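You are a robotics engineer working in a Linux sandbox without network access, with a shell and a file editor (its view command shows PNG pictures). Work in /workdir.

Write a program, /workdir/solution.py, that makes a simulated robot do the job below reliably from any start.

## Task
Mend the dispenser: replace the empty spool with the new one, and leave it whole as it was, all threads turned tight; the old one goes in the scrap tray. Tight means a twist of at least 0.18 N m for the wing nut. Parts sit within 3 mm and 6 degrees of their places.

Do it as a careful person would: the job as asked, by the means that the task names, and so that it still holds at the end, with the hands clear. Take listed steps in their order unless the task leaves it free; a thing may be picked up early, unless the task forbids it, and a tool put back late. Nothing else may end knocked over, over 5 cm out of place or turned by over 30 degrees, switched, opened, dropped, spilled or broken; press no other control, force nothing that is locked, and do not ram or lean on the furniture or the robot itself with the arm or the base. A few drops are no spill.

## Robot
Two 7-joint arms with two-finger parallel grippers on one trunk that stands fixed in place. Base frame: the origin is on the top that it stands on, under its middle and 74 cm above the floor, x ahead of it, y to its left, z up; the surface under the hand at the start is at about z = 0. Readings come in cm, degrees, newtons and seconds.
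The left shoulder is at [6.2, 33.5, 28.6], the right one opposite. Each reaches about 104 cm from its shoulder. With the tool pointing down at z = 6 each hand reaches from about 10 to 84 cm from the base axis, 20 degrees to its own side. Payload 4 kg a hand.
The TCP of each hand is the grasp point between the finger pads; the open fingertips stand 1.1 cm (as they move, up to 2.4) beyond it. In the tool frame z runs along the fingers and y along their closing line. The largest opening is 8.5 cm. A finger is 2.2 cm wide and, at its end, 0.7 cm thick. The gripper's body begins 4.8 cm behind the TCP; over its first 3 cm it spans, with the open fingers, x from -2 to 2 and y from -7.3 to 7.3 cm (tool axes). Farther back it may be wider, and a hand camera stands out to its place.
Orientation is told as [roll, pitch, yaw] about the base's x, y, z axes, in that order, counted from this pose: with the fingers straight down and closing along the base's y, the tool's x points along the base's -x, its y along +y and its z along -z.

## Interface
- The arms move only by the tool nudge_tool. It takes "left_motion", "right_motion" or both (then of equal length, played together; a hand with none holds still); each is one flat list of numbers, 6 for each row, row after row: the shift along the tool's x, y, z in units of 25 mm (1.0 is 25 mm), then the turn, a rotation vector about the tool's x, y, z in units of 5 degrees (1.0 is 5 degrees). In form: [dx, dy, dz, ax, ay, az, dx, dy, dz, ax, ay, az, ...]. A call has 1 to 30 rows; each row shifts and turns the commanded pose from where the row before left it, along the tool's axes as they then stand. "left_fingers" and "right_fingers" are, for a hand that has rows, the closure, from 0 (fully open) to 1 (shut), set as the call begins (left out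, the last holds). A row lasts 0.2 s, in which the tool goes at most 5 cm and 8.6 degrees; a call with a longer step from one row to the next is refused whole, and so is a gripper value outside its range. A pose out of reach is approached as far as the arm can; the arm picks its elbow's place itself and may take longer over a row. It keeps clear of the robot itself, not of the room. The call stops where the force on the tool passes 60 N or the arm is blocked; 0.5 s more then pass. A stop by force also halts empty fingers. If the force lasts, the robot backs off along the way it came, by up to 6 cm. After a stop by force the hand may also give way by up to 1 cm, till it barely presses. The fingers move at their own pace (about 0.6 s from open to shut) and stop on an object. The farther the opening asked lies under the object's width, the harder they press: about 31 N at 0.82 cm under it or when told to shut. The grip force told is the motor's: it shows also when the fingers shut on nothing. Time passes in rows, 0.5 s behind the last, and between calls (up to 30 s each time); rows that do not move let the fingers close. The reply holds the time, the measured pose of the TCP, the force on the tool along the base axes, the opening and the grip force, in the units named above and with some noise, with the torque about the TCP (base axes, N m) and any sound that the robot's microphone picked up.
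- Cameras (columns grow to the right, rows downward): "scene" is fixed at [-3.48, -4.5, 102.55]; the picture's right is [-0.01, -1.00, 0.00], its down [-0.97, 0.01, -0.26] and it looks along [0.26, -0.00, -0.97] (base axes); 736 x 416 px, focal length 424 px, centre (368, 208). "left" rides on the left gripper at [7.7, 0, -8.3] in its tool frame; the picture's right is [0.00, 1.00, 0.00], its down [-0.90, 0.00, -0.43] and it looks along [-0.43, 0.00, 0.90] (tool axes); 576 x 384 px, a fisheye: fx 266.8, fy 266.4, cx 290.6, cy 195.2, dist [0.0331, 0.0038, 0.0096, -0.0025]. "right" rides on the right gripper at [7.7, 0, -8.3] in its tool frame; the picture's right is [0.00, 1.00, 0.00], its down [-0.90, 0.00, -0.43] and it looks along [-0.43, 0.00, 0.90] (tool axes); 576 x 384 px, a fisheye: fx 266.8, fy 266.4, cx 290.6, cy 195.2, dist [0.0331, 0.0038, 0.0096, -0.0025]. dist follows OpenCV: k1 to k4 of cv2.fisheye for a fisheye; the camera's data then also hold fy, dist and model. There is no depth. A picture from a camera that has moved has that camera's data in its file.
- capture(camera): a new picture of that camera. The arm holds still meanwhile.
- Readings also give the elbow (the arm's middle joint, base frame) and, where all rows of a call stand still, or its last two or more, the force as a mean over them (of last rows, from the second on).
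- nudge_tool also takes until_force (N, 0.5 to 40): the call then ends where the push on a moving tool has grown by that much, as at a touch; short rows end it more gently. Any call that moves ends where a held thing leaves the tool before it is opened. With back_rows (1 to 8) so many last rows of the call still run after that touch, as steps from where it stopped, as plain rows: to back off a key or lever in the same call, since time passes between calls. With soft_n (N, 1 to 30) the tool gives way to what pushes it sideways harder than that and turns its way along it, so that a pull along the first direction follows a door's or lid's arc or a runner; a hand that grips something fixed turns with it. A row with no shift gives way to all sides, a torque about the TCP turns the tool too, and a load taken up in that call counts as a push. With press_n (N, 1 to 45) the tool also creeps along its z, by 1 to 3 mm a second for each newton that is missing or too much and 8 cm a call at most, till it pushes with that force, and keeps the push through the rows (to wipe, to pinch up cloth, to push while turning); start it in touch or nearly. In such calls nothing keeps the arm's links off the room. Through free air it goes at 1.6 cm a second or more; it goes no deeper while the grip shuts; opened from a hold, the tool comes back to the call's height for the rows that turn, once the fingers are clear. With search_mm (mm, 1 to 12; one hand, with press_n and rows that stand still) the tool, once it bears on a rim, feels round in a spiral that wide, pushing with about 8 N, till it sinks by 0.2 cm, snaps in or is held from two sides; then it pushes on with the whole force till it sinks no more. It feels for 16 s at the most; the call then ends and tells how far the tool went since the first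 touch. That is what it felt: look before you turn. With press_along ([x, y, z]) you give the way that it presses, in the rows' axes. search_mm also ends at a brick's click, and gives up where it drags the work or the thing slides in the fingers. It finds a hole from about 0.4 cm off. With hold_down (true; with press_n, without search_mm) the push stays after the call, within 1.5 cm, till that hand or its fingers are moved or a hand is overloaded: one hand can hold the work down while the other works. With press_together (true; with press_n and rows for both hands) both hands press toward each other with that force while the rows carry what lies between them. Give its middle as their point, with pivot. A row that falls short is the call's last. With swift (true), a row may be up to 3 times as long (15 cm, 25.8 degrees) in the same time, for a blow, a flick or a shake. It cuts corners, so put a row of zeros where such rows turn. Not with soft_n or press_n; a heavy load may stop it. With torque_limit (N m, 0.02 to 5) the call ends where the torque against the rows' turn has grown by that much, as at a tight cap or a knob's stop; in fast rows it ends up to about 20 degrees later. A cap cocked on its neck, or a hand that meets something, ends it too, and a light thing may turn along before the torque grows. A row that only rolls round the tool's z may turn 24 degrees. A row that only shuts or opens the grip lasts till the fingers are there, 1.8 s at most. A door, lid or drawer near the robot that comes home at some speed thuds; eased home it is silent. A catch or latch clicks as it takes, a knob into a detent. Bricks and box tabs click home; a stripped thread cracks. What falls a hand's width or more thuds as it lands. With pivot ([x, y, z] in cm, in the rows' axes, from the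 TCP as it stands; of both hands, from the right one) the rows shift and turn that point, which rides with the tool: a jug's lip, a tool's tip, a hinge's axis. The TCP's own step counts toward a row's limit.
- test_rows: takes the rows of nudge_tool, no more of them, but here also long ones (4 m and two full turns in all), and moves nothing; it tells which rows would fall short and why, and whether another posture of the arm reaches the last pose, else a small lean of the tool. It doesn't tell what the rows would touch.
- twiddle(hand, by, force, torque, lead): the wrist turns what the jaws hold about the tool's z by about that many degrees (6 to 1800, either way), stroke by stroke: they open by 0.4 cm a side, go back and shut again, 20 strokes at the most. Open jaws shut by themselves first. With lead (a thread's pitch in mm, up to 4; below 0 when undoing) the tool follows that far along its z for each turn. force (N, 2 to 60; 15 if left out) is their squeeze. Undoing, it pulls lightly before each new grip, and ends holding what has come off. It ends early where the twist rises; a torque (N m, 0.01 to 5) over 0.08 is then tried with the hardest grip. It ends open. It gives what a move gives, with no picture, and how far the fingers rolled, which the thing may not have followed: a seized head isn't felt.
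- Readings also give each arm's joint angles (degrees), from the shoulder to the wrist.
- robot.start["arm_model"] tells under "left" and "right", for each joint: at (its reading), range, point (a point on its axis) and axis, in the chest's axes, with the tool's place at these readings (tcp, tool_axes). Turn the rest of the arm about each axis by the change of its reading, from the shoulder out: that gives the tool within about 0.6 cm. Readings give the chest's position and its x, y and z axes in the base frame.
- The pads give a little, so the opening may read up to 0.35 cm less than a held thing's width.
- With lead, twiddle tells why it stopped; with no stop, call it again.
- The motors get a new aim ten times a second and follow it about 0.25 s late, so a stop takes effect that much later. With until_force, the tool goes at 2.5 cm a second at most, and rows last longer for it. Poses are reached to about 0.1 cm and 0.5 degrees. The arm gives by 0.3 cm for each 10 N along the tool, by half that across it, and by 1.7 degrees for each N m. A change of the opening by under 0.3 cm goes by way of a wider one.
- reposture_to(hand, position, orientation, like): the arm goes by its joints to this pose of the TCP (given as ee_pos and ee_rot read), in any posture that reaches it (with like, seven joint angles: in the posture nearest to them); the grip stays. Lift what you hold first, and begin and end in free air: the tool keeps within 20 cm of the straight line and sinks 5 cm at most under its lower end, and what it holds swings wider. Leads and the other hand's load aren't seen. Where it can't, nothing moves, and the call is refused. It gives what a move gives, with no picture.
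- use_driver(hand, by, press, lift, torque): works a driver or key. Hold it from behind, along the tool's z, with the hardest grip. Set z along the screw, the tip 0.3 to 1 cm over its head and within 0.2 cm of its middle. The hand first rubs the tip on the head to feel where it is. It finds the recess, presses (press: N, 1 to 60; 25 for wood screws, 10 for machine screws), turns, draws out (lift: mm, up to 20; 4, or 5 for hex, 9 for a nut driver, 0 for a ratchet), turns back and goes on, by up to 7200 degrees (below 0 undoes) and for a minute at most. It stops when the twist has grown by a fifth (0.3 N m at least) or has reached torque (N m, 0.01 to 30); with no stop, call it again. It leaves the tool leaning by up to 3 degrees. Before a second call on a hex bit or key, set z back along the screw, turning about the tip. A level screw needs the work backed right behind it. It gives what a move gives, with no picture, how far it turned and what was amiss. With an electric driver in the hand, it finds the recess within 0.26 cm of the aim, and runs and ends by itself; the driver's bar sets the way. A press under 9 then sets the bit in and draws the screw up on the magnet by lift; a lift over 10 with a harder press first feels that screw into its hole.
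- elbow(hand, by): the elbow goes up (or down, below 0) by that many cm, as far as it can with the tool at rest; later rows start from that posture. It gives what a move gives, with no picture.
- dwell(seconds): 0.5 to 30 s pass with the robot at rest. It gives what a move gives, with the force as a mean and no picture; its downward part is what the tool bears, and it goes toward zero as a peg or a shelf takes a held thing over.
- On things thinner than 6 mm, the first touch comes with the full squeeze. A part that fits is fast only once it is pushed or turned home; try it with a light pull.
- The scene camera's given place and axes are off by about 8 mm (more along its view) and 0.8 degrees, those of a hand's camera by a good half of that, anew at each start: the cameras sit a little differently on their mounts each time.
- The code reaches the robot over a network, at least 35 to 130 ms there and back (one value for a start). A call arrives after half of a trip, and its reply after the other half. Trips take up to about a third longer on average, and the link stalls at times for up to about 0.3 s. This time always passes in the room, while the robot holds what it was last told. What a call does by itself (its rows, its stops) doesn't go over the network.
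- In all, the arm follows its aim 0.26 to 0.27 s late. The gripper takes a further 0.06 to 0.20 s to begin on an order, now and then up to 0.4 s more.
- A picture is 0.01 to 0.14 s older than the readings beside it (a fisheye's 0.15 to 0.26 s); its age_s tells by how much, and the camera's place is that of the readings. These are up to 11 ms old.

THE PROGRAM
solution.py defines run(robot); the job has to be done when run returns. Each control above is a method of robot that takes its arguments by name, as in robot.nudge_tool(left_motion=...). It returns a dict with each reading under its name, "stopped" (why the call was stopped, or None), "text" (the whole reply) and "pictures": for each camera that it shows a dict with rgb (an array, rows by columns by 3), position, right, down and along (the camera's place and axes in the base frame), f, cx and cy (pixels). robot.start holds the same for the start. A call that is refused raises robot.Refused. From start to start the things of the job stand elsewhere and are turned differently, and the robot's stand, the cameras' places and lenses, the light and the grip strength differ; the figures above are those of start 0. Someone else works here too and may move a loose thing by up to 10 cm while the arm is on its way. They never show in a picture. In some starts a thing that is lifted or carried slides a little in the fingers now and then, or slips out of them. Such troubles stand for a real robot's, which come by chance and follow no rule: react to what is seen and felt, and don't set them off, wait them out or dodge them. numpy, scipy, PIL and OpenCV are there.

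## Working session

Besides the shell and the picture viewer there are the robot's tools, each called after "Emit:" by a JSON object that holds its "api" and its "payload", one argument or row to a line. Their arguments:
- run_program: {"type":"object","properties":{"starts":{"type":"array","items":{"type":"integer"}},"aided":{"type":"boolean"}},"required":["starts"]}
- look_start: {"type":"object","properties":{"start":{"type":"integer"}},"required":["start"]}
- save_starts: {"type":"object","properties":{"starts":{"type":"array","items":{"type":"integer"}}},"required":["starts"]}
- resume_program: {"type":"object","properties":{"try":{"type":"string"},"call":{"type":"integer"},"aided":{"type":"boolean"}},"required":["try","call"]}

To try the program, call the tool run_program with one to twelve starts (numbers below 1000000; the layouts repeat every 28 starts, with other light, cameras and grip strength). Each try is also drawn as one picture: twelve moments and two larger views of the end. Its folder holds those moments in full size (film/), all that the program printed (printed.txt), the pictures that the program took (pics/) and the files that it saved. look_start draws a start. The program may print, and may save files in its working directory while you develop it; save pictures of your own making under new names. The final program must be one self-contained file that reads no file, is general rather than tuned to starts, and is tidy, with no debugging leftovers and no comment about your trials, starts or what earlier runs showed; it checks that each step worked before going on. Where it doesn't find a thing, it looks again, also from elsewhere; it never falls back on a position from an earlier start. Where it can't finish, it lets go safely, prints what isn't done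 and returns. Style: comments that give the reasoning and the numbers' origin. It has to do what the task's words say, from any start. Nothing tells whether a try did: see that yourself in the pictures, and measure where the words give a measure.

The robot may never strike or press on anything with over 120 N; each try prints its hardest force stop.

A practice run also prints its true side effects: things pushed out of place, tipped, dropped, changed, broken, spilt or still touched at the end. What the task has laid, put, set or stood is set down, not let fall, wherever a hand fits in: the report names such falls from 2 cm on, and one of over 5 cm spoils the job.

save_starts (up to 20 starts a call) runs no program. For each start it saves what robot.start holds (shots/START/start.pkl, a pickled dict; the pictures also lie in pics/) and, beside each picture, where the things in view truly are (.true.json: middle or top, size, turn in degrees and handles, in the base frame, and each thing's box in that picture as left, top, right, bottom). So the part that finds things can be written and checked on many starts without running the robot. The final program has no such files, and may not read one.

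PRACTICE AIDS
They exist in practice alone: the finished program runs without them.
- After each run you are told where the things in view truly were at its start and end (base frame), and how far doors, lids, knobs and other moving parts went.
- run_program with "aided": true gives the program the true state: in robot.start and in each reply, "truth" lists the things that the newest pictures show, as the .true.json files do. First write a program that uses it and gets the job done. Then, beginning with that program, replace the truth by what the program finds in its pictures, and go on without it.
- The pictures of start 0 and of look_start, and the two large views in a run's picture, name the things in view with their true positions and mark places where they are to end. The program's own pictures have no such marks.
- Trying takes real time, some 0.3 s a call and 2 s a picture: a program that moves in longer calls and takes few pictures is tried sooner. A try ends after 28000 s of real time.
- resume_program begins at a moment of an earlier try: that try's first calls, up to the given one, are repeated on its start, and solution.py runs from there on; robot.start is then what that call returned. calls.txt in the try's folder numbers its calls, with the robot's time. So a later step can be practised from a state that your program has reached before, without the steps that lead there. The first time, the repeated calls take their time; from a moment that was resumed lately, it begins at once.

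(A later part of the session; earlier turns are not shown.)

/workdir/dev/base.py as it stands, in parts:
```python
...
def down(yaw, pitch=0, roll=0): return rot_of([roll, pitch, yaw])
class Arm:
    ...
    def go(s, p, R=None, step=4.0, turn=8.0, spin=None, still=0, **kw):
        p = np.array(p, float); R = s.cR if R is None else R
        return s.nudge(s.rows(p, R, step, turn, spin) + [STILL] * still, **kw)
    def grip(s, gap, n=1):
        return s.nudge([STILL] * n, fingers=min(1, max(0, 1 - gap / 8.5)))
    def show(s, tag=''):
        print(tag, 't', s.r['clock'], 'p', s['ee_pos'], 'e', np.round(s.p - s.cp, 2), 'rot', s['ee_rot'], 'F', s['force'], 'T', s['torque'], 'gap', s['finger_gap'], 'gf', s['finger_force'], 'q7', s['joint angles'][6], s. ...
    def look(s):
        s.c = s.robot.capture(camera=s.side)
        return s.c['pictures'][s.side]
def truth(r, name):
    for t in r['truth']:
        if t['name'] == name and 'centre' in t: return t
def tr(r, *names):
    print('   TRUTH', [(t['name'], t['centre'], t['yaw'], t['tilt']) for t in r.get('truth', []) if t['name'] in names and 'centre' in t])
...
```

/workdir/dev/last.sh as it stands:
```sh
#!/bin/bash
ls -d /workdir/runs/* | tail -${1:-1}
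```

Emit:
{"api": "run_program", "payload": {
  "starts": [0],
  "aided": true
}}

```text
start 0: the program ran to its end; ended at 65 s after 40 calls; force stops 0; side effects: none; picture: runs/008_start0/film.png
truly, at the start (base frame, cm): dispenser foot middle [26.6, -6.3, 4.9], turned -65.0 degrees; spool middle [12.0, -19.1, 2.9], turned -33.0 degrees; brake disc middle [26.6, -6.3, 8.5], turned -65.0 degrees; wing nut middle [26.6, -6.3, 10.2], turned -65.0 degrees; empty spool middle [26.6, -6.3, 5.0], turned -65.0 degrees; scrap tray top [28.5, 17.0, 0.4], turned -90.0 degrees; leaflet middle [51.1, -11.2, 13.3], turned -79.0 degrees; scrap tray middle [28.5, 17.0, 1.3], turned -90.0 degrees; strap buckle middle [28.0, 34.5, 0.7], turned -30.0 degrees
truly, at the end (base frame, cm): dispenser foot middle [26.6, -6.3, 4.9], turned -114.0 degrees; spool middle [12.0, -19.1, 2.9], turned -33.0 degrees; brake disc middle [26.6, -6.3, 8.5], turned -114.0 degrees; wing nut middle [26.6, -6.3, 10.2], turned -152.0 degrees; empty spool middle [26.6, -6.3, 5.0], turned -114.0 degrees; scrap tray top [28.5, 17.0, 0.4], turned -90.0 degrees; leaflet middle [51.1, -11.2, 13.3], turned -79.0 degrees; scrap tray middle [28.5, 17.0, 1.3], turned -90.0 degrees; strap buckle middle [28.0, 34.5, 0.7], turned -30.0 degrees
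[0.4, -0.9, 0.3] 1.74 -71.0 -65.0 -65.0 []
2 -76.5 [0.04, 0.03, 0.13] [-2.3, -0.2, 0.7] 1.74 -74.0 -65.0 -65.0 []
3 -80.5 [0.0, 0.02, 0.15] [0.9, -0.3, 0.4] 1.77 -76.0 -65.0 -65.0 []
4 -84.7 [0.0, 0.06, 0.18] [-0.8, 0.1, 2.3] 1.77 -77.0 -65.0 -65.0 []
5 -88.6 [0.0, -0.06, 0.14] [-0.4, -1.4, 2.8] 1.77 -78.0 -65.0 -65.0 []
6 -92.5 [-0.01, 0.0, 0.12] [0.1, -0.2, 3.2] 1.8 -78.0 -65.0 -65.0 []
7 -96.7 [0.05, 0.07, 0.07] [-3.3, -1.2, 0.1] 1.8 -78.0 -65.0 -65.0 []
8 -101.1 [-0.08, 0.01, 0.11] [-0.9, -1.6, 4.1] 1.8 -78.0 -65.0 -65.0 []
9 -104.8 [0.0, -0.02, 0.0] [0.2, -0.7, 0.4] 1.75 -78.0 -65.0 -65.0 []
10 -108.4 [0.01, 0.0, 0.13] [0.2, 2.2, 3.1] 1.75 -78.0 -65.0 -65.0 []
11 -112.5 [-0.09, 0.0, 0.26] [-0.3, 0.4, 1.6] 1.75 -82.0 -65.0 -65.0 []
12 -116.4 [-0.15, -0.1, 0.3] [0.2, 0.1, 1.4] 1.75 -85.0 -65.0 -65.0 []
13 -120.4 [0.23, 0.01, 0.26] [0.1, -0.4, 0.3] 1.75 -89.0 -65.0 -65.0 []
14 -124.1 [-0.18, -0.09, 0.37] [-0.9, -0.2, 1.9] 1.81 -92.0 -65.0 -65.0 []
15 -128.2 [0.25, 0.1, 0.39] [-2.5, -0.4, -0.2] 1.81 -96.0 -66.0 -66.0 []
16 -132.3 [-0.35, -0.04, 0.41] [1.2, -1.3, 2.4] 1.81 -100.0 -68.0 -68.0 []
17 -136.4 [0.09, 0.06, 0.36] [1.5, -0.2, -0.6] 1.81 -105.0 -70.0 -71.0 []
18 -140.7 [0.13, 0.04, 0.17] [-1.8, -0.3, -6.9] 1.76 -109.0 -74.0 -75.0 []
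19 -144.6 [0.15, 0.0, 0.13] [1.2, -1.7, 0.4] 1.76 -113.0 -78.0 -78.0 []
20 -148.4 [0.03, -0.15, 0.39] [1.1, 1.1, -0.4] 1.81 -117.0 -82.0 -82.0 []
21 -152.4 [0.12, 0.01, 0.22] [-0.2, -1.0, 0.2] 1.81 -121.0 -85.0 -86.0 []
22 -156.4 [0.08, -0.01, 0.32] [1.0, 1.3, -0.8] 1.81 -124.0 -89.0 -89.0 []
23 -160.2 [-0.02, 0.08, 0.32] [-0.5, -1.8, -0.5] 1.81 -128.0 -92.0 -92.0 []
24 -164.1 [0.13, -0.13, 0.5] [0.0, -0.1, -0.5] 1.81 -132.0 -95.0 -95.0 []
25 -168.0 [0.0, 0.05, 0.45] [-1.9, 0.5, 0.2] 1.81 -136.0 -99.0 -99.0 []
26 -172.4 [-0.1, 0.14, 0.3] [-2.2, 0.0, -0.3] 1.81 -141.0 -103.0 -103.0 []
27 -176.3 [0.08, 0.03, 0.44] [0.8, 2.1, 0.5] 1.81 -144.0 -106.0 -106.0 []
28 179.8 [-0.26, 0.27, 0.43] [0.5, 0.1, -0.5] 1.81 -148.0 -110.0 -110.0 []
29 175.7 [-0.08, -0.01, 0.35] [0.4, -0.9, -0.3] 1.81 -152.0 -114.0 -114.0 []
 t 62.9 p [26.6, -6.28, 11.78] e [-0.    0.02 -0.02] rot [0.2, 0.0, 175.2] F [-0.4, -0.4, 0.3] T [-0.01, 0.06, 0.0] gap 5.6 gf 0.0 q7 -63.7 
up t 63.7 p [26.7, -6.13, 14.9] e [0.1  0.17 0.1 ] rot [0.0, 0.1, 175.2] F [0.8, 0.5, 0.7] T [-0.02, 0.01, -0.01] gap 5.6 gf 0.0 q7 -62.4 
down t 64.6 p [26.64, -6.2, 11.84] e [0.04 0.1  0.04] rot [0.2, 0.0, 175.2] F [0.1, -0.3, -1.0] T [0.03, 0.0, -0.01] gap 5.6 gf 0.0 q7 -63.7
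```

```bash
cd /workdir; cat $(dev/last.sh)/printed.txt | cut -c1-220 | head -24
```

```text
 t 4.9 p [26.6, -6.29, 16.04] e [-0.    0.01  0.04] rot [0.1, -0.2, -65.0] F [-0.1, -0.2, 0.2] T [0.03, -0.01, 0.0] gap 5.55 gf 0.0 q7 37.9 
 t 6.5 p [26.55, -6.26, 11.84] e [-0.05  0.04  0.04] rot [0.1, -0.2, -64.8] F [-0.3, 0.2, 0.7] T [0.01, -0.02, 0.03] gap 5.55 gf 0.1 q7 32.5 
shut t 8.2 p [26.55, -6.26, 11.84] e [-0.05  0.04  0.04] rot [0.2, -0.2, -64.8] F [-0.6, 0.3, -0.3] T [0.02, -0.03, 0.0] gap 1.74 gf 31.1 q7 32.4 
[0.0, -0.02, -0.02] [0.4, 1.0, 0.4]
[-0.01, -0.01, 0.0] [0.0, 0.9, 0.0]
[0.04, 0.01, 0.01] [-0.3, 0.4, 0.3]
0 -68.6 [0.02, 0.07, 0.06] [0.1, -0.2, 0.7] 1.74 -68.0 -65.0 -65.0 []
1 -72.7 [-0.01, 0.06, 0.11] [0.4, -0.9, 0.3] 1.74 -71.0 -65.0 -65.0 []
2 -76.5 [0.04, 0.03, 0.13] [-2.3, -0.2, 0.7] 1.74 -74.0 -65.0 -65.0 []
3 -80.5 [0.0, 0.02, 0.15] [0.9, -0.3, 0.4] 1.77 -76.0 -65.0 -65.0 []
4 -84.7 [0.0, 0.06, 0.18] [-0.8, 0.1, 2.3] 1.77 -77.0 -65.0 -65.0 []
5 -88.6 [0.0, -0.06, 0.14] [-0.4, -1.4, 2.8] 1.77 -78.0 -65.0 -65.0 []
6 -92.5 [-0.01, 0.0, 0.12] [0.1, -0.2, 3.2] 1.8 -78.0 -65.0 -65.0 []
7 -96.7 [0.05, 0.07, 0.07] [-3.3, -1.2, 0.1] 1.8 -78.0 -65.0 -65.0 []
8 -101.1 [-0.08, 0.01, 0.11] [-0.9, -1.6, 4.1] 1.8 -78.0 -65.0 -65.0 []
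9 -104.8 [0.0, -0.02, 0.0] [0.2, -0.7, 0.4] 1.75 -78.0 -65.0 -65.0 []
10 -108.4 [0.01, 0.0, 0.13] [0.2, 2.2, 3.1] 1.75 -78.0 -65.0 -65.0 []
11 -112.5 [-0.09, 0.0, 0.26] [-0.3, 0.4, 1.6] 1.75 -82.0 -65.0 -65.0 []
12 -116.4 [-0.15, -0.1, 0.3] [0.2, 0.1, 1.4] 1.75 -85.0 -65.0 -65.0 []
13 -120.4 [0.23, 0.01, 0.26] [0.1, -0.4, 0.3] 1.75 -89.0 -65.0 -65.0 []
14 -124.1 [-0.18, -0.09, 0.37] [-0.9, -0.2, 1.9] 1.81 -92.0 -65.0 -65.0 []
15 -128.2 [0.25, 0.1, 0.39] [-2.5, -0.4, -0.2] 1.81 -96.0 -66.0 -66.0 []
16 -132.3 [-0.35, -0.04, 0.41] [1.2, -1.3, 2.4] 1.81 -100.0 -68.0 -68.0 []
17 -136.4 [0.09, 0.06, 0.36] [1.5, -0.2, -0.6] 1.81 -105.0 -70.0 -71.0 []
```

```bash
cd /workdir; cat > dev/e6.py <<'EOF'
def run(robot):
    a = Arm(robot, 'right')
    names = ('wing nut', 'dispenser foot', 'brake disc', 'spool', 'empty spool')
    c = np.array(truth(robot.start, 'dispenser foot')['centre'])
    sp = np.array(truth(robot.start, 'spool')['centre'])
    tray = np.array(truth(robot.start, 'scrap tray')['centre'])
    fy = truth(robot.start, 'wing nut')['yaw']
    yaw = fy - 90
    def L(tag):
        a.show(tag); a.look(); tr(a.c, *names)
    def G(p, R=None, **k):
        a.go(p, R, **k)
        if np.abs(a.p - a.cp).max() > 0.15 and not a.r['stopped']:
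            print('  resync', np.round(a.p - a.cp, 2)); a.cp = a.p; a.go(p, R)
    a.go([c[0], c[1], 30], down(0))
    G([c[0], c[1], 16], down(fy), fingers=0.35); L('over')
    a.go(a.cp, spin=-180, turn=23); L('over2')
    G([c[0], c[1], 11.8], step=1)
    for i in range(14):
        a.grip(0, 3)
        a.go(a.cp + [0, 0, 0.0625], spin=180, turn=23); a.show('turned')
        if i >= 10:
            p = a.cp.copy()
            a.go(p + [0, 0, 0.3], still=3); a.show('pull')
            if a['force'][2] > -3: break
            a.go(p)
        a.grip(5.6, 2)
        a.go(a.cp, spin=-180, turn=23)
    G(a.cp + [0, 0, 3], step=1); L('nut off')
    P1 = np.array([c[0] + 14, c[1] + 4]); P2 = np.array([c[0] + 12, c[1] - 6])
    P1 = np.array([c[0] -3, c[1] + 13]); P2 = np.array([c[0] + 13, c[1] + 4])
    G([*P1, 16]); G([*P1, 4]); L('nut low')
    a.go([*P1, 2.0], step=0.2, until_force=3); L('nut touch')
    a.grip(4, 3); G([*P1, 10]); L('nut down'); G([*P1, 16], fingers=0.25)
    G([c[0], c[1], 16]); L('over disc')
    G([c[0], c[1], 10.45], step=1); a.grip(0, 4); L('disc grip')
    G([c[0], c[1], 14], step=0.5); L('disc up')
    G([*P2, 14]); G([*P2, 4]); a.go([*P2, 1.5], step=0.2, until_force=3); L('disc touch')
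    a.grip(6, 3); G([*P2, 10]); L('disc down'); G([*P2, 16], fingers=0.05)
    G([c[0], c[1], 16]); L('over spool')
    G([c[0], c[1], 8.2], step=1); a.grip(0, 4); L('old grip')
    G([c[0], c[1], 18], step=1); L('old up')
    G([*tray[:2], 18]); G([*tray[:2], 8]); a.go([*tray[:2], 5.5], step=0.2, until_force=3); L('old touch')
    a.grip(8, 3); G([*tray[:2], 16]); L('old down')
    G([c[0], c[1], 16]); L('bare'); G([c[0], c[1], 12]); L('bare'); G([c[0], c[1], 16], down(fy-90)); L('bare')
    G([*sp[:2], 16], down(fy)); G([*sp[:2], 12]); L('over new')
    G([*sp[:2], 6.0], step=1); a.grip(0, 4); L('new grip')
    G([*sp[:2], 18], step=2); L('new up')
    G([c[0], c[1], 16.5]); L('new over')
    a.go([c[0], c[1], 7.5], step=0.3, until_force=5); L('new in')
    a.grip(8, 3); G([c[0], c[1], 16]); L('new left')
    G([*P2, 16], fingers=0.25); G([*P2, 2.55], step=2); a.grip(0, 4); L('disc grip')
    G([*P2, 14]); G([c[0], c[1], 13]); L('disc over')
    a.go([c[0], c[1], 10], step=0.2, until_force=5); L('disc in')
    a.grip(6, 3); G([c[0], c[1], 16]); L('disc left')
    G([*P1, 16], fingers=0.5); G([*P1, 2.7], step=2); a.grip(0, 4); L('nut grip')
    G([*P1, 14]); G([c[0], c[1], 13.2]); L('nut over')
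    a.go([c[0], c[1], 11.8], step=0.1, until_force=4); L('nut on')
EOF
cat dev/base.py dev/e6.py > solution.py
```

```text
(no output)
```

Emit:
{"api": "run_program", "payload": {
  "starts": [7],
  "aided": true
}}

```text
start 7: the program ran to its end; ended at 230 s after 150 calls; force stops 2, the hardest at 79 N; side effects: scrap tray was pushed out of place; picture: runs/009_start7/film.png
truly, at the start (base frame, cm): dispenser foot middle [24.1, -10.2, 4.9], turned -92.0 degrees; spool middle [38.6, -21.6, 2.9], turned 123.0 degrees; brake disc middle [24.1, -10.2, 8.5], turned -92.0 degrees; wing nut middle [24.1, -10.2, 10.2], turned -92.0 degrees; empty spool middle [24.1, -10.2, 5.0], turned -92.0 degrees; scrap tray top [33.5, 12.0, 0.4], turned -90.0 degrees; leaflet middle [58.0, -15.6, 13.3], turned -93.0 degrees; scrap tray middle [33.5, 12.0, 1.3], turned -90.0 degrees; strap buckle middle [33.0, 29.5, 0.7], turned -30.0 degrees
truly, at the end (base frame, cm): dispenser foot middle [25.0, -16.5, 7.3], turned -84.0 degrees; spool middle [23.0, -7.2, 2.7], turned -168.0 degrees; brake disc middle [25.3, -18.1, 10.5], turned -84.0 degrees; wing nut middle [25.5, -18.9, 12.0], turned -83.0 degrees; empty spool middle [25.0, -16.5, 7.4], turned -84.0 degrees; scrap tray top [27.2, 9.6, 0.4], turned -91.0 degrees; scrap tray middle [27.2, 9.6, 1.3], turned -91.0 degrees; leaflet middle [58.0, -15.6, 13.3], turned -93.0 degrees; strap buckle middle [33.0, 29.5, 0.7], turned -30.0 degrees
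isc in t 213.7 p [24.17, -10.23, 11.79] e [0. 0. 0.] rot [0.9, 2.4, -91.9] F [-0.5, 0.1, -17.1] T [0.05, -0.05, 0.0] gap 5.39 gf 33.3 q7 58.0 stopped in row 9 (right hand): the force on the tool changed by as much as was asked; the commanded pose now lies on the row's line, as far along as the tool got stops so far: 2, the hardest at 79 N stopped in row 9 (right hand): the force on the tool changed by as much as was asked; the commanded pose now lies on the row's line, as far along as the tool got
   TRUTH [('dispenser foot', [24.1, -10.6, 10.8], -92.0, 1), ('spool', [24.3, -10.3, 2.9], 125.0, 0), ('brake disc', [24.1, -10.6, 14.4], -92.0, 1), ('wing nut', [24.2, -10.5, 16.1], -92.0, 1), ('empty spool', [24.1, -10.6, 10.9], -92.0, 1)]
disc left t 216.3 p [24.12, -10.12, 16.04] e [0.02 0.08 0.04] rot [1.0, 2.5, -91.9] F [0.0, -0.9, 0.0] T [0.01, -0.01, 0.02] gap 6.09 gf 0.2 q7 49.0  stops so far: 2, the hardest at 79 N
   TRUTH [('dispenser foot', [24.0, -10.6, 10.7], -92.0, 0), ('spool', [24.3, -10.3, 2.9], 125.0, 0), ('brake disc', [24.0, -10.6, 14.3], -92.0, 0), ('wing nut', [24.0, -10.6, 16.0], -92.0, 0), ('empty spool', [24.0, -10.6, 10.8], -92.0, 0)]
  resync [0.18 0.16 0.28]
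nut grip t 223.6 p [20.95, 2.69, 2.49] e [-0.15 -0.11 -0.21] rot [1.0, 2.5, -91.7] F [-0.7, -1.8, 7.5] T [0.0, -0.01, 0.01] gap 3.24 gf 20.1 q7 49.8  stops so far: 2, the hardest at 79 N
   TRUTH [('dispenser foot', [24.0, -10.6, 10.7], -92.0, 0), ('spool', [24.3, -10.3, 2.9], 125.0, 0), ('brake disc', [24.0, -10.6, 14.3], -92.0, 0), ('wing nut', [24.0, -10.6, 16.0], -92.0, 0), ('empty spool', [24.0, -10.6, 10.8], -92.0, 0)]
nut over t 226.2 p [24.05, -10.32, 13.29] e [-0.05 -0.12  0.09] rot [1.0, 3.0, -91.7] F [-0.9, 0.8, -0.7] T [-0.02, 0.03, -0.04] gap 3.24 gf 20.2 q7 53.8  stops so far: 2, the hardest at 79 N
   TRUTH [('dispenser foot', [25.0, -16.5, 7.3], -84.0, 28), ('spool', [23.0, -7.2, 2.7], -168.0, 90), ('brake disc', [25.3, -18.1, 10.5], -84.0, 28), ('wing nut', [25.5, -18.9, 12.0], -83.0, 28), ('empty spool', [25.0, -16.5, 7.4], -84.0, 28)]
nut on t 230.0 p [23.98, -10.32, 11.76] e [-0.12 -0.12 -0.04] rot [1.0, 2.9, -91.7] F [0.6, -0.8, -0.8] T [-0.02, 0.03, 0.01] gap 3.24 gf 20.4 q7 56.5  stops so far: 2, the hardest at 79 N
   TRUTH [('dispenser foot', [25.0, -16.5, 7.3], -84.0, 28), ('spool', [23.0, -7.2, 2.7], -168.0, 90), ('brake disc', [25.3, -18.1, 10.5], -84.0, 28), ('wing nut', [25.5, -18.9, 12.0], -83.0, 28), ('empty spool', [25.0, -16.5, 7.4], -84.0, 28)]
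```

```bash
cd /workdir; cat $(dev/last.sh)/printed.txt | sed "s/'dispenser foot'/F/; s/'brake disc'/D/; s/'wing nut'/N/; s/'empty spool'/E/; s/'spool'/S/; s/, / /g" | cut -c1-220
```

```text
  resync [ 0.13  0.03 13.43]
over t 5.5 p [24.24 -10.16 28.27] e [ 0.14  0.04 12.27] rot [0.0 0.0 -1.8] F [-0.1 0.9 0.3] T [0.0 -0.02 -0.01] gap 5.54 gf 0.0 q7 -175.3  right hand out of reach approached as far as the arm can: row 1 (row 1: the arm w
   TRUTH [(F [24.1 -10.2 4.9] -92.0 0) (S [38.6 -21.6 2.9] 123.0 0) (D [24.1 -10.2 8.5] -92.0 0) (N [24.1 -10.2 10.2] -92.0 0) (E [24.1 -10.2 5.0] -92.0 0)]
over2 t 6.5 p [24.25 -10.16 28.29] e [ 0.15  0.04 12.29] rot [0.0 -0.1 -1.8] F [0.1 -0.2 -0.9] T [-0.03 -0.02 -0.02] gap 5.54 gf 0.0 q7 -175.3  right hand out of reach approached as far as the arm can: row 1 (row 1: the 
   TRUTH [(F [24.1 -10.2 4.9] -92.0 0) (S [38.6 -21.6 2.9] 123.0 0) (D [24.1 -10.2 8.5] -92.0 0) (N [24.1 -10.2 10.2] -92.0 0) (E [24.1 -10.2 5.0] -92.0 0)]
  resync [ 0.15  0.04 16.49]
turned t 13.2 p [24.21 -10.24 28.43] e [ 0.11 -0.04 16.57] rot [0.1 0.0 178.1] F [0.0 0.3 0.1] T [0.0 -0.01 0.02] gap 0.02 gf 27.8 q7 -43.9 
turned t 22.9 p [24.16 -10.25 28.41] e [ 0.06 -0.05 16.48] rot [0.0 -0.2 178.0] F [0.1 -0.1 -0.6] T [-0.02 -0.01 0.01] gap 0.0 gf 28.4 q7 -44.1 
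turned t 32.5 p [24.25 -10.29 28.55] e [ 0.15 -0.09 16.56] rot [0.0 -0.1 178.1] F [0.1 -0.1 -0.2] T [0.01 -0.04 0.02] gap 0.01 gf 27.4 q7 -43.6 
turned t 41.9 p [24.21 -10.16 28.56] e [ 0.11  0.04 16.51] rot [0.1 -0.1 178.5] F [-0.4 0.4 -0.5] T [0.0 -0.03 -0.01] gap 0.01 gf 28.0 q7 -43.5 
turned t 51.7 p [24.19 -10.18 28.73] e [ 0.09  0.02 16.62] rot [0.1 0.1 178.2] F [0.0 0.3 0.2] T [0.01 0.02 -0.03] gap 0.02 gf 19.9 q7 -43.7 
turned t 61.6 p [24.22 -10.17 28.76] e [ 0.12  0.03 16.58] rot [0.0 -0.1 178.3] F [-0.3 -0.2 0.2] T [0.01 0.02 0.01] gap 0.0 gf 27.9 q7 -43.4 
turned t 71.0 p [24.23 -10.25 28.84] e [ 0.13 -0.05 16.6 ] rot [0.1 0.0 178.0] F [-0.3 -0.5 -0.2] T [-0.02 -0.05 -0.01] gap 0.02 gf 28.0 q7 -43.5 
turned t 80.8 p [24.22 -10.21 28.94] e [ 1.200e-01 -1.000e-02  1.664e+01] rot [0.1 0.0 178.5] F [0.3 -0.3 0.2] T [0.02 0.0 0.02] gap 0.0 gf 27.1 q7 -43.2 
turned t 90.2 p [24.21 -10.25 29.03] e [ 0.11 -0.05 16.67] rot [0.2 0.1 178.5] F [-0.8 0.3 -0.6] T [0.0 -0.02 0.0] gap 0.0 gf 29.0 q7 -43.2 
turned t 100.3 p [24.21 -10.25 29.15] e [ 0.11 -0.05 16.72] rot [0.1 -0.1 178.3] F [0.4 0.4 -0.7] T [-0.01 0.0 0.0] gap 0.0 gf 28.7 q7 -43.1 
turned t 109.8 p [24.24 -10.25 29.18] e [ 0.14 -0.05 16.69] rot [0.0 -0.1 178.1] F [0.3 -0.5 -0.4] T [-0.02 0.02 -0.03] gap 0.01 gf 21.0 q7 -43.2 
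pull t 111.2 p [24.23 -10.25 29.51] e [ 0.13 -0.05 16.72] rot [0.1 -0.1 178.1] F [0.4 0.5 0.0] T [-0.02 0.04 0.01] gap 0.01 gf 21.6 q7 -42.9 
  resync [1.300e-01 1.000e-02 1.677e+01]
nut off t 114.4 p [24.31 -10.29 15.74] e [ 0.21 -0.09 -0.05] rot [0.2 -0.2 178.1] F [0.6 -0.7 0.5] T [0.02 -0.02 0.0] gap 0.01 gf 20.1 q7 -22.0 
   TRUTH [(F [24.1 -10.2 4.9] -92.0 0) (S [38.6 -21.6 2.9] 123.0 0) (D [24.1 -10.2 8.5] -92.0 0) (N [24.1 -10.2 10.2] -92.0 0) (E [24.1 -10.2 5.0] -92.0 0)]
  resync [ 15.96 -10.12  -0.15]
  resync [ 2.024e+01 -2.910e+00  2.000e-02]
nut low t 122.0 p [44.37 20.0 4.08] e [23.27 17.2   0.08] rot [0.3 -0.1 178.1] F [0.0 -0.5 -0.7] T [0.01 0.02 0.01] gap 0.01 gf 20.7 q7 -34.7 
   TRUTH [(F [24.1 -10.2 4.9] -92.0 0) (S [38.6 -21.6 2.9] 123.0 0) (D [24.1 -10.2 8.5] -92.0 0) (N [24.1 -10.2 10.2] -92.0 0) (E [24.1 -10.2 5.0] -92.0 0)]
nut touch t 125.0 p [44.28 20.03 2.36] e [0. 0. 0.] rot [0.0 -0.1 178.1] F [0.0 0.3 -0.2] T [0.01 0.03 0.02] gap 0.01 gf 20.8 q7 -34.2 stopped in row 11 (right hand): the force on the tool changed by as much as was asked
   TRUTH [(F [24.1 -10.2 4.9] -92.0 0) (S [38.6 -21.6 2.9] 123.0 0) (D [24.1 -10.2 8.5] -92.0 0) (N [24.1 -10.2 10.2] -92.0 0) (E [24.1 -10.2 5.0] -92.0 0)]
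  resync [ 0.19 -0.1   0.22]
nut down t 130.0 p [21.03 2.87 9.98] e [-0.07  0.07 -0.02] rot [0.1 -0.1 178.1] F [0.1 -0.3 0.4] T [-0.03 0.0 -0.02] gap 3.97 gf 0.1 q7 -29.4 
   TRUTH [(F [24.1 -10.2 4.9] -92.0 0) (S [38.6 -21.6 2.9] 123.0 0) (D [24.1 -10.2 8.5] -92.0 0) (N [24.1 -10.2 10.2] -92.0 0) (E [24.1 -10.2 5.0] -92.0 0)]
  resync [-0.04 -0.01 -0.2 ]
over disc t 133.6 p [24.08 -10.24 15.89] e [-0.02 -0.04 -0.11] rot [0.1 -0.1 178.1] F [-0.4 0.3 0.4] T [0.0 -0.02 0.01] gap 6.42 gf 0.0 q7 -24.9 
   TRUTH [(F [24.1 -10.2 4.9] -92.0 0) (S [38.6 -21.6 2.9] 123.0 0) (D [24.1 -10.2 8.5] -92.0 0) (N [24.1 -10.2 10.2] -92.0 0) (E [24.1 -10.2 5.0] -92.0 0)]
  resync [-0.18 -0.09 -0.07]
disc grip t 138.2 p [24.07 -10.17 10.51] e [-0.03  0.03  0.06] rot [0.2 0.0 178.0] F [0.8 -3.0 0.6] T [0.08 0.0 0.01] gap 4.35 gf 36.9 q7 -14.1 
   TRUTH [(F [24.1 -10.2 4.9] -92.0 0) (S [38.6 -21.6 2.9] 123.0 0) (D [24.1 -10.2 8.5] -92.0 0) (N [24.1 -10.2 10.2] -92.0 0) (E [24.1 -10.2 5.0] -92.0 0)]
disc up t 140.6 p [24.15 -10.08 14.08] e [0.05 0.12 0.08] rot [0.1 0.0 178.1] F [-0.3 0.8 -17.4] T [-0.02 -0.01 0.03] gap 4.35 gf 36.2 q7 -21.1 
   TRUTH [(F [24.1 -10.1 8.5] -92.0 0) (S [38.6 -21.6 2.9] 123.0 0) (D [24.1 -10.1 12.0] -92.0 0) (N [24.1 -10.1 13.7] -92.0 0) (E [24.1 -10.1 8.5] -92.0 0)]
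  resync [0.01 0.31 0.09]
disc touch t 146.9 p [37.32 -6.24 10.15] e [0. 0. 0.] rot [-0.3 0.1 178.0] F [0.5 0.9 -14.9] T [-0.07 -0.05 0.0] gap 4.33 gf 36.2 q7 -4.8 stopped in row 2 (right hand): the force on the tool changed by as much as was ask
   TRUTH [(F [37.1 -6.2 4.9] -92.0 0) (S [38.6 -21.6 2.9] 123.0 0) (D [37.1 -6.2 8.5] -92.0 0) (N [37.1 -6.2 10.2] -93.0 0) (E [37.1 -6.2 5.0] -92.0 0)]
disc down t 149.3 p [37.11 -6.13 10.03] e [0.01 0.07 0.03] rot [-0.3 0.1 178.0] F [-0.4 0.4 0.1] T [-0.01 -0.02 0.0] gap 5.97 gf 0.0 q7 -4.9  stops so far: 1 the hardest at 60 N
   TRUTH [(F [37.1 -6.2 4.9] -92.0 0) (S [38.6 -21.6 2.9] 123.0 0) (D [37.1 -6.2 8.5] -92.0 0) (N [37.1 -6.2 10.2] -93.0 0) (E [37.1 -6.2 5.0] -92.0 0)]
  resync [-0.03 -0.1   0.17]
  resync [ 0.02  0.13 -0.29]
over spool t 153.8 p [24.14 -10.24 16.06] e [ 0.04 -0.04  0.06] rot [-0.5 0.1 178.0] F [-0.5 0.8 -0.2] T [-0.07 -0.01 0.01] gap 8.09 gf 0.1 q7 -25.9  stops so far: 1 the hardest at 60 N
   TRUTH [(F [37.1 -6.2 4.9] -92.0 0) (S [38.6 -21.6 2.9] 123.0 0) (D [37.1 -6.2 8.5] -92.0 0) (N [37.1 -6.2 10.2] -93.0 0) (E [37.1 -6.2 5.0] -92.0 0)]
  resync [ 0.11 -0.03  0.19]
old grip t 159.2 p [24.09 -10.16 8.12] e [-0.01  0.04 -0.08] rot [-0.5 0.1 178.0] F [-0.8 0.0 0.3] T [0.01 0.01 0.0] gap 0.03 gf 27.6 q7 -8.5  stops so far: 1 the hardest at 60 N
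   TRUTH [(F [37.1 -6.2 4.9] -92.0 0) (S [38.6 -21.6 2.9] 123.0 0) (D [37.1 -6.2 8.5] -92.0 0) (N [37.1 -6.2 10.2] -93.0 0) (E [37.1 -6.2 5.0] -92.0 0)]
old up t 162.0 p [24.18 -10.21 17.94] e [ 0.08 -0.01 -0.06] rot [-0.5 0.1 178.0] F [-0.8 -0.7 -0.4] T [-0.04 0.0 0.0] gap 0.03 gf 27.8 q7 -30.2  stops so far: 1 the hardest at 60 N
   TRUTH [(F [37.1 -6.2 4.9] -92.0 0) (S [38.6 -21.6 2.9] 123.0 0) (D [37.1 -6.2 8.5] -92.0 0) (N [37.1 -6.2 10.2] -93.0 0) (E [37.1 -6.2 5.0] -92.0 0)]
old touch t 168.7 p [33.48 12.06 5.47] e [-0.02  0.06 -0.03] rot [-0.4 0.1 178.0] F [-0.3 -0.8 -0.2] T [-0.01 0.0 -0.01] gap 0.03 gf 27.2 q7 -26.1  stops so far: 1 the hardest at 60 N
   TRUTH [(F [37.1 -6.2 4.9] -92.0 0) (S [38.6 -21.6 2.9] 123.0 0) (D [37.1 -6.2 8.5] -92.0 0) (N [37.1 -6.2 10.2] -93.0 0) (E [37.1 -6.2 5.0] -92.0 0)]
  resync [-0.21  0.07  0.03]
old down t 172.9 p [33.59 12.04 15.99] e [ 0.09  0.04 -0.01] rot [-0.4 0.0 178.0] F [0.2 -0.1 -0.6] T [0.02 -0.02 0.02] gap 8.01 gf 0.1 q7 -31.3  stops so far: 1 the hardest at 60 N
   TRUTH [(F [37.1 -6.2 4.9] -92.0 0) (S [38.6 -21.6 2.9] 123.0 0) (D [37.1 -6.2 8.5] -92.0 0) (N [37.1 -6.2 10.2] -93.0 0) (E [37.1 -6.2 5.0] -92.0 0)]
bare t 175.0 p [24.12 -10.22 15.94] e [ 0.02 -0.02 -0.06] rot [-0.7 0.1 178.0] F [0.7 0.0 -0.8] T [-0.05 -0.02 -0.01] gap 8.01 gf 0.0 q7 -24.9  stops so far: 1 the hardest at 60 N
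   TRUTH [(F [37.1 -6.2 4.9] -92.0 0) (S [38.6 -21.6 2.9] 123.0 0) (D [37.1 -6.2 8.5] -92.0 0) (N [37.1 -6.2 10.2] -93.0 0) (E [37.1 -6.2 5.0] -92.0 0)]
  resync [ 0.16 -0.05  0.02]
bare t 176.9 p [24.0 -10.13 11.92] e [-0.1   0.07 -0.08] rot [-0.5 0.1 178.0] F [-0.6 -0.6 -1.0] T [0.01 0.01 0.02] gap 8.01 gf 0.0 q7 -16.7  stops so far: 1 the hardest at 60 N
   TRUTH [(F [37.1 -6.2 4.9] -92.0 0) (S [38.6 -21.6 2.9] 123.0 0) (D [37.1 -6.2 8.5] -92.0 0) (N [37.1 -6.2 10.2] -93.0 0) (E [37.1 -6.2 5.0] -92.0 0)]
  resync [-0.18  0.04  0.04]
bare t 178.7 p [24.17 -10.21 15.87] e [ 0.07 -0.01 -0.13] rot [-0.4 0.1 178.0] F [-1.0 -0.1 0.3] T [0.0 0.03 0.03] gap 8.01 gf 0.0 q7 -24.2  stops so far: 1 the hardest at 60 N
   TRUTH [(F [37.1 -6.2 4.9] -92.0 0) (S [38.6 -21.6 2.9] 123.0 0) (D [37.1 -6.2 8.5] -92.0 0) (N [37.1 -6.2 10.2] -93.0 0) (E [37.1 -6.2 5.0] -92.0 0)]
  resync [ 0.11  0.01 -0.15]
over new t 183.5 p [38.47 -21.74 12.1] e [-0.13 -0.14  0.1 ] rot [-0.4 0.1 -92.3] F [-0.5 0.2 0.6] T [-0.01 -0.01 0.03] gap 8.01 gf 0.0 q7 92.0  stops so far: 1 the hardest at 60 N
   TRUTH [(F [37.1 -6.2 4.9] -92.0 0) (S [38.6 -21.6 2.9] 123.0 0) (D [37.1 -6.2 8.5] -92.0 0) (N [37.1 -6.2 10.2] -93.0 0) (E [37.1 -6.2 5.0] -92.0 0)]
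new grip t 187.6 p [38.61 -21.6 5.95] e [ 0.01  0.   -0.05] rot [-0.3 0.2 -92.3] F [0.4 -0.5 0.7] T [0.0 -0.02 -0.01] gap 5.26 gf 36.6 q7 100.3  stops so far: 1 the hardest at 60 N
   TRUTH [(F [37.1 -6.2 4.9] -92.0 0) (S [38.6 -21.7 2.9] 123.0 0) (D [37.1 -6.2 8.5] -92.0 0) (N [37.1 -6.2 10.2] -93.0 0) (E [37.1 -6.2 5.0] -92.0 0)]
new up t 189.5 p [38.65 -21.7 17.98] e [ 0.05 -0.1  -0.02] rot [-0.3 0.2 -92.3] F [0.4 0.1 -0.5] T [0.01 -0.03 0.02] gap 5.26 gf 36.5 q7 85.3  stops so far: 1 the hardest at 60 N
   TRUTH [(F [37.1 -6.2 4.9] -92.0 0) (S [38.7 -21.8 15.0] 123.0 0) (D [37.1 -6.2 8.5] -92.0 0) (N [37.1 -6.2 10.2] -93.0 0) (E [37.1 -6.2 5.0] -92.0 0)]
new over t 191.3 p [24.02 -10.13 16.55] e [-0.08  0.07  0.05] rot [-0.1 0.1 -91.8] F [-0.5 0.8 -0.5] T [0.03 0.01 0.01] gap 5.26 gf 36.3 q7 47.0  stops so far: 1 the hardest at 60 N
   TRUTH [(F [37.1 -6.2 4.9] -92.0 0) (S [24.1 -10.3 13.1] 124.0 1) (D [37.1 -6.2 8.5] -92.0 0) (N [37.1 -6.2 10.2] -93.0 0) (E [37.1 -6.2 5.0] -92.0 0)]
new in t 198.1 p [24.2 -10.25 7.54] e [ 0.1  -0.05  0.04] rot [-0.2 0.1 -91.8] F [0.0 0.5 -0.6] T [0.04 0.0 0.0] gap 5.26 gf 36.6 q7 63.2  stops so far: 1 the hardest at 60 N
   TRUTH [(F [37.1 -6.2 4.9] -92.0 0) (S [24.2 -10.4 4.1] 124.0 1) (D [37.1 -6.2 8.5] -92.0 0) (N [37.1 -6.2 10.2] -93.0 0) (E [37.1 -6.2 5.0] -92.0 0)]
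  resync [ 0.15 -0.2   0.12]
new left t 201.7 p [24.14 -10.06 15.98] e [ 0.04  0.14 -0.02] rot [-0.2 0.0 -91.8] F [0.3 -0.5 -0.6] T [0.03 0.03 -0.02] gap 7.98 gf 0.1 q7 49.2  stops so far: 1 the hardest at 60 N
   TRUTH [(F [37.1 -6.2 4.9] -92.0 0) (S [24.2 -10.3 2.9] 125.0 0) (D [37.1 -6.2 8.5] -92.0 0) (N [37.1 -6.2 10.2] -93.0 0) (E [37.1 -6.2 5.0] -92.0 0)]
disc grip t 207.2 p [37.12 -5.84 5.94] e [-0.1  -0.02 -0.05] rot [1.1 2.7 -91.9] F [-0.3 -0.2 -0.1] T [0.16 -0.12 0.03] gap 5.39 gf 33.5 q7 75.7  stops so far: 2 the hardest at 79 N
   TRUTH [(F [37.1 -6.2 4.9] -92.0 0) (S [24.2 -10.3 2.9] 125.0 0) (D [37.1 -6.2 8.5] -92.0 0) (N [37.1 -6.2 10.2] -92.0 0) (E [37.1 -6.2 5.0] -92.0 0)]
  resync [-0.1   0.16 -0.12]
disc over t 211.1 p [24.13 -10.21 13.01] e [ 0.03 -0.01  0.01] rot [0.9 2.4 -91.9] F [-0.3 -0.7 -16.2] T [0.08 -0.04 0.04] gap 5.39 gf 33.9 q7 55.6  stops so far: 2 the hardest at 79 N
   TRUTH [(F [24.0 -10.6 12.0] -92.0 1) (S [24.2 -10.3 2.9] 125.0 0) (D [24.1 -10.5 15.6] -92.0 1) (N [24.1 -10.5 17.3] -92.0 1) (E [24.0 -10.6 12.1] -92.0 1)]
disc in t 213.7 p [24.17 -10.23 11.79] e [0. 0. 0.] rot [0.9 2.4 -91.9] F [-0.5 0.1 -17.1] T [0.05 -0.05 0.0] gap 5.39 gf 33.3 q7 58.0 stopped in row 9 (right hand): the force on the tool changed by as much as was asked;
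   TRUTH [(F [24.1 -10.6 10.8] -92.0 1) (S [24.3 -10.3 2.9] 125.0 0) (D [24.1 -10.6 14.4] -92.0 1) (N [24.2 -10.5 16.1] -92.0 1) (E [24.1 -10.6 10.9] -92.0 1)]
disc left t 216.3 p [24.12 -10.12 16.04] e [0.02 0.08 0.04] rot [1.0 2.5 -91.9] F [0.0 -0.9 0.0] T [0.01 -0.01 0.02] gap 6.09 gf 0.2 q7 49.0  stops so far: 2 the hardest at 79 N
   TRUTH [(F [24.0 -10.6 10.7] -92.0 0) (S [24.3 -10.3 2.9] 125.0 0) (D [24.0 -10.6 14.3] -92.0 0) (N [24.0 -10.6 16.0] -92.0 0) (E [24.0 -10.6 10.8] -92.0 0)]
  resync [0.18 0.16 0.28]
nut grip t 223.6 p [20.95 2.69 2.49] e [-0.15 -0.11 -0.21] rot [1.0 2.5 -91.7] F [-0.7 -1.8 7.5] T [0.0 -0.01 0.01] gap 3.24 gf 20.1 q7 49.8  stops so far: 2 the hardest at 79 N
   TRUTH [(F [24.0 -10.6 10.7] -92.0 0) (S [24.3 -10.3 2.9] 125.0 0) (D [24.0 -10.6 14.3] -92.0 0) (N [24.0 -10.6 16.0] -92.0 0) (E [24.0 -10.6 10.8] -92.0 0)]
nut over t 226.2 p [24.05 -10.32 13.29] e [-0.05 -0.12  0.09] rot [1.0 3.0 -91.7] F [-0.9 0.8 -0.7] T [-0.02 0.03 -0.04] gap 3.24 gf 20.2 q7 53.8  stops so far: 2 the hardest at 79 N
   TRUTH [(F [25.0 -16.5 7.3] -84.0 28) (S [23.0 -7.2 2.7] -168.0 90) (D [25.3 -18.1 10.5] -84.0 28) (N [25.5 -18.9 12.0] -83.0 28) (E [25.0 -16.5 7.4] -84.0 28)]
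nut on t 230.0 p [23.98 -10.32 11.76] e [-0.12 -0.12 -0.04] rot [1.0 2.9 -91.7] F [0.6 -0.8 -0.8] T [-0.02 0.03 0.01] gap 3.24 gf 20.4 q7 56.5  stops so far: 2 the hardest at 79 N
   TRUTH [(F [25.0 -16.5 7.3] -84.0 28) (S [23.0 -7.2 2.7] -168.0 90) (D [25.3 -18.1 10.5] -84.0 28) (N [25.5 -18.9 12.0] -83.0 28) (E [25.0 -16.5 7.4] -84.0 28)]
```

```bash
cd /workdir; grep -m1 "out of reach" runs/009_start7/printed.txt | cut -c150-900; grep -m1 "disc touch" runs/009_start7/printed.txt | cut -c150-900;  python3 -c "
import pickle
for s in list(range(0,28)):
    d=pickle.load(open(f'shots/{s}/start.pkl','rb'))
    print(s,[round(v) for v in d['left_joint angles']],[round(v) for v in d['right_joint angles']], d['pictures']['right']['f'],d['pictures']['right']['cx'],d['pictures']['right']['cy'])
"
```

```text
ght hand out of reach, approached as far as the arm can: row 1 (row 1: the arm would meet the robot's body; short by 2.2 cm and 0.0 degrees)
pped in row 2 (right hand): the force on the tool changed by as much as was asked; the commanded pose now lies on the row's line, as far along as the tool got stops so far: 1, the hardest at 60 N stopped in row 2 (right hand): the force on the tool changed by as much as was asked; the commanded pose now lies on the row's line, as far along as the tool got
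0 [25, 13, -18, 89, 4, 79, 137] [-38, 35, -82, 82, 34, 92, 139] 266.8 290.6 195.2
1 [31, 42, -11, 44, 7, 95, 142] [-20, 24, 26, 78, -10, 80, -134] 266.8 290.6 195.2
2 [-11, 7, -30, 98, 4, 76, 160] [2, 19, -35, 81, 11, 84, 143] 266.8 290.6 195.2
3 [29, 26, -13, 61, 6, 93, 140] [4, 21, 40, 88, -14, 77, -142] 266.8 290.6 195.2
4 [128, -42, 76, 88, 42, 101, 133] [3, 18, -34, 80, 10, 85, 144] 266.8 290.6 195.2
5 [46, 36, 4, 41, -2, 103, 136] [-56, 25, 24, 82, -10, 76, -99] 266.8 290.6 195.2
6 [46, 36, 3, 42, -2, 102, 136] [-23, 19, 25, 79, -8, 84, -132] 266.8 290.6 195.2
7 [23, 38, -19, 56, 11, 87, 142] [29, 26, 60, 79, -22, 88, -151] 266.8 290.6 195.2
8 [44, 34, 3, 45, -2, 101, 138] [-9, 17, 36, 80, -10, 86, -135] 266.8 290.6 195.2
9 [28, 12, -14, 80, 3, 89, 138] [-37, 33, -77, 86, 32, 86, 141] 266.8 290.6 195.2
10 [41, 30, 2, 53, -1, 98, 141] [-2, 3, 23, 99, -1, 78, -155] 266.8 290.6 195.2
11 [28, 24, -12, 63, 5, 93, 141] [33, 23, 66, 85, -21, 86, -147] 266.8 290.6 195.2
12 [23, 23, -18, 67, 7, 90, 141] [33, 23, 68, 88, -22, 83, -144] 266.8 290.6 195.2
13 [47, 35, 8, 47, -4, 98, 138] [-58, 6, 16, 98, -2, 76, -106] 266.8 290.6 195.2
14 [47, 33, 12, 48, -6, 100, 142] [-53, 6, 21, 96, -2, 78, -105] 266.8 290.6 195.2
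15 [34, 30, -11, 52, 6, 98, 137] [20, 11, 53, 89, -9, 85, -146] 266.8 290.6 195.2
16 [48, 37, 7, 44, -4, 99, 136] [10, 19, 42, 90, -13, 76, -145] 266.8 290.6 195.2
17 [14, 36, -27, 64, 15, 84, 142] [-55, 38, -93, 96, 38, 87, 139] 266.8 290.6 195.2
18 [47, 34, 10, 46, -6, 101, 140] [0, 18, 38, 85, -11, 81, -141] 266.8 290.6 195.2
19 [8, 23, -32, 82, 12, 78, 139] [-48, 28, -81, 85, 28, 90, 148] 266.8 290.6 195.2
20 [38, 44, 3, 46, -2, 90, 144] [8, 10, 40, 99, -7, 73, -146] 266.8 290.6 195.2
21 [30, 44, -19, 46, 14, 91, 137] [23, 12, 57, 86, -10, 88, -146] 266.8 290.6 195.2
22 [29, 26, -13, 60, 6, 94, 140] [22, 16, 50, 80, -12, 89, -154] 266.8 290.6 195.2
23 [21, 10, -19, 83, 3, 88, 139] [-40, 30, -77, 84, 30, 88, 144] 266.8 290.6 195.2
24 [35, 32, -13, 54, 7, 95, 135] [-70, 5, 21, 90, -2, 86, -89] 266.8 290.6 195.2
25 [19, 23, -22, 68, 8, 91, 141] [27, -2, 0, 95, 0, 87, 153] 266.8 290.6 195.2
26 [46, 34, 7, 48, -4, 98, 139] [-56, 5, 18, 92, -2, 83, -106] 266.8 290.6 195.2
27 [47, 37, 4, 40, -2, 103, 136] [-5, 5, 30, 89, -2, 86, -145] 266.8 290.6 195.2
```

```bash
cd /workdir; python3 - <<'EOF'
import pickle, numpy as np
from scipy.spatial.transform import Rotation as Rot
d=pickle.load(open('shots/0/start.pkl','rb'))
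m=d['arm_model']['right']
def fk(q):
    pts=np.array(m['point']+[m['tcp']],float); ax=np.array(m['axis'],float); R=np.array(m['tool_axes']).T
    for i in range(7):
        Q=Rot.from_rotvec(ax[i]/np.linalg.norm(ax[i])*np.radians(q[i]-m['at'][i])).as_matrix()
        pts[i+1:]=(pts[i+1:]-pts[i])@Q.T+pts[i]; ax[i+1:]=ax[i+1:]@Q.T; R=Q@R
    return pts+[0,0,28.58],R
for q4 in [2,20,40,130,135,140,143,145]:
    q2=30
    pts,R=fk([0,q2,0,q4,0,180-q2-q4,0])
    print(q4,np.round(np.linalg.norm(pts[5]-pts[1]),2),pts[1].round(2),pts[5].round(2),pts[7].round(2),R[:,2].round(2),R[:,0].round(2))
EOF
```

```text
2 73.51 [  6.   -33.53  28.58] [ 43.7  -32.88  91.69] [ 43.69 -32.87  60.74] [-0. -0. -1.] [ 1.  0. -0.]
20 72.43 [  6.   -33.53  28.58] [ 51.12 -32.88  85.23] [ 51.12 -32.87  54.28] [-0. -0. -1.] [ 1.  0. -0.]
40 69.19 [  6.   -33.53  28.58] [ 56.58 -32.88  75.78] [ 56.58 -32.87  44.83] [-0. -0. -1.] [ 1.  0. -0.]
130 32.54 [  6.   -33.53  28.58] [ 37.79 -32.88  35.48] [ 37.79 -32.86   4.53] [-0.  0. -1.] [ 1. -0. -0.]
135 29.81 [  6.   -33.53  28.58] [ 35.18 -32.88  34.65] [ 35.17 -32.86   3.7 ] [-0. -0. -1.] [ 1. -0. -0.]
140 27.07 [  6.   -33.53  28.58] [ 32.5  -32.88  34.06] [ 32.5  -32.86   3.11] [-0. -0. -1.] [ 1. -0. -0.]
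143 25.43 [  6.   -33.53  28.58] [ 30.87 -32.88  33.81] [ 30.87 -32.86   2.86] [-0. -0. -1.] [ 1. -0. -0.]
145 24.34 [  6.   -33.53  28.58] [ 29.78 -32.88  33.7 ] [ 29.78 -32.86   2.75] [-0. -0. -1.] [ 1. -0. -0.]
```

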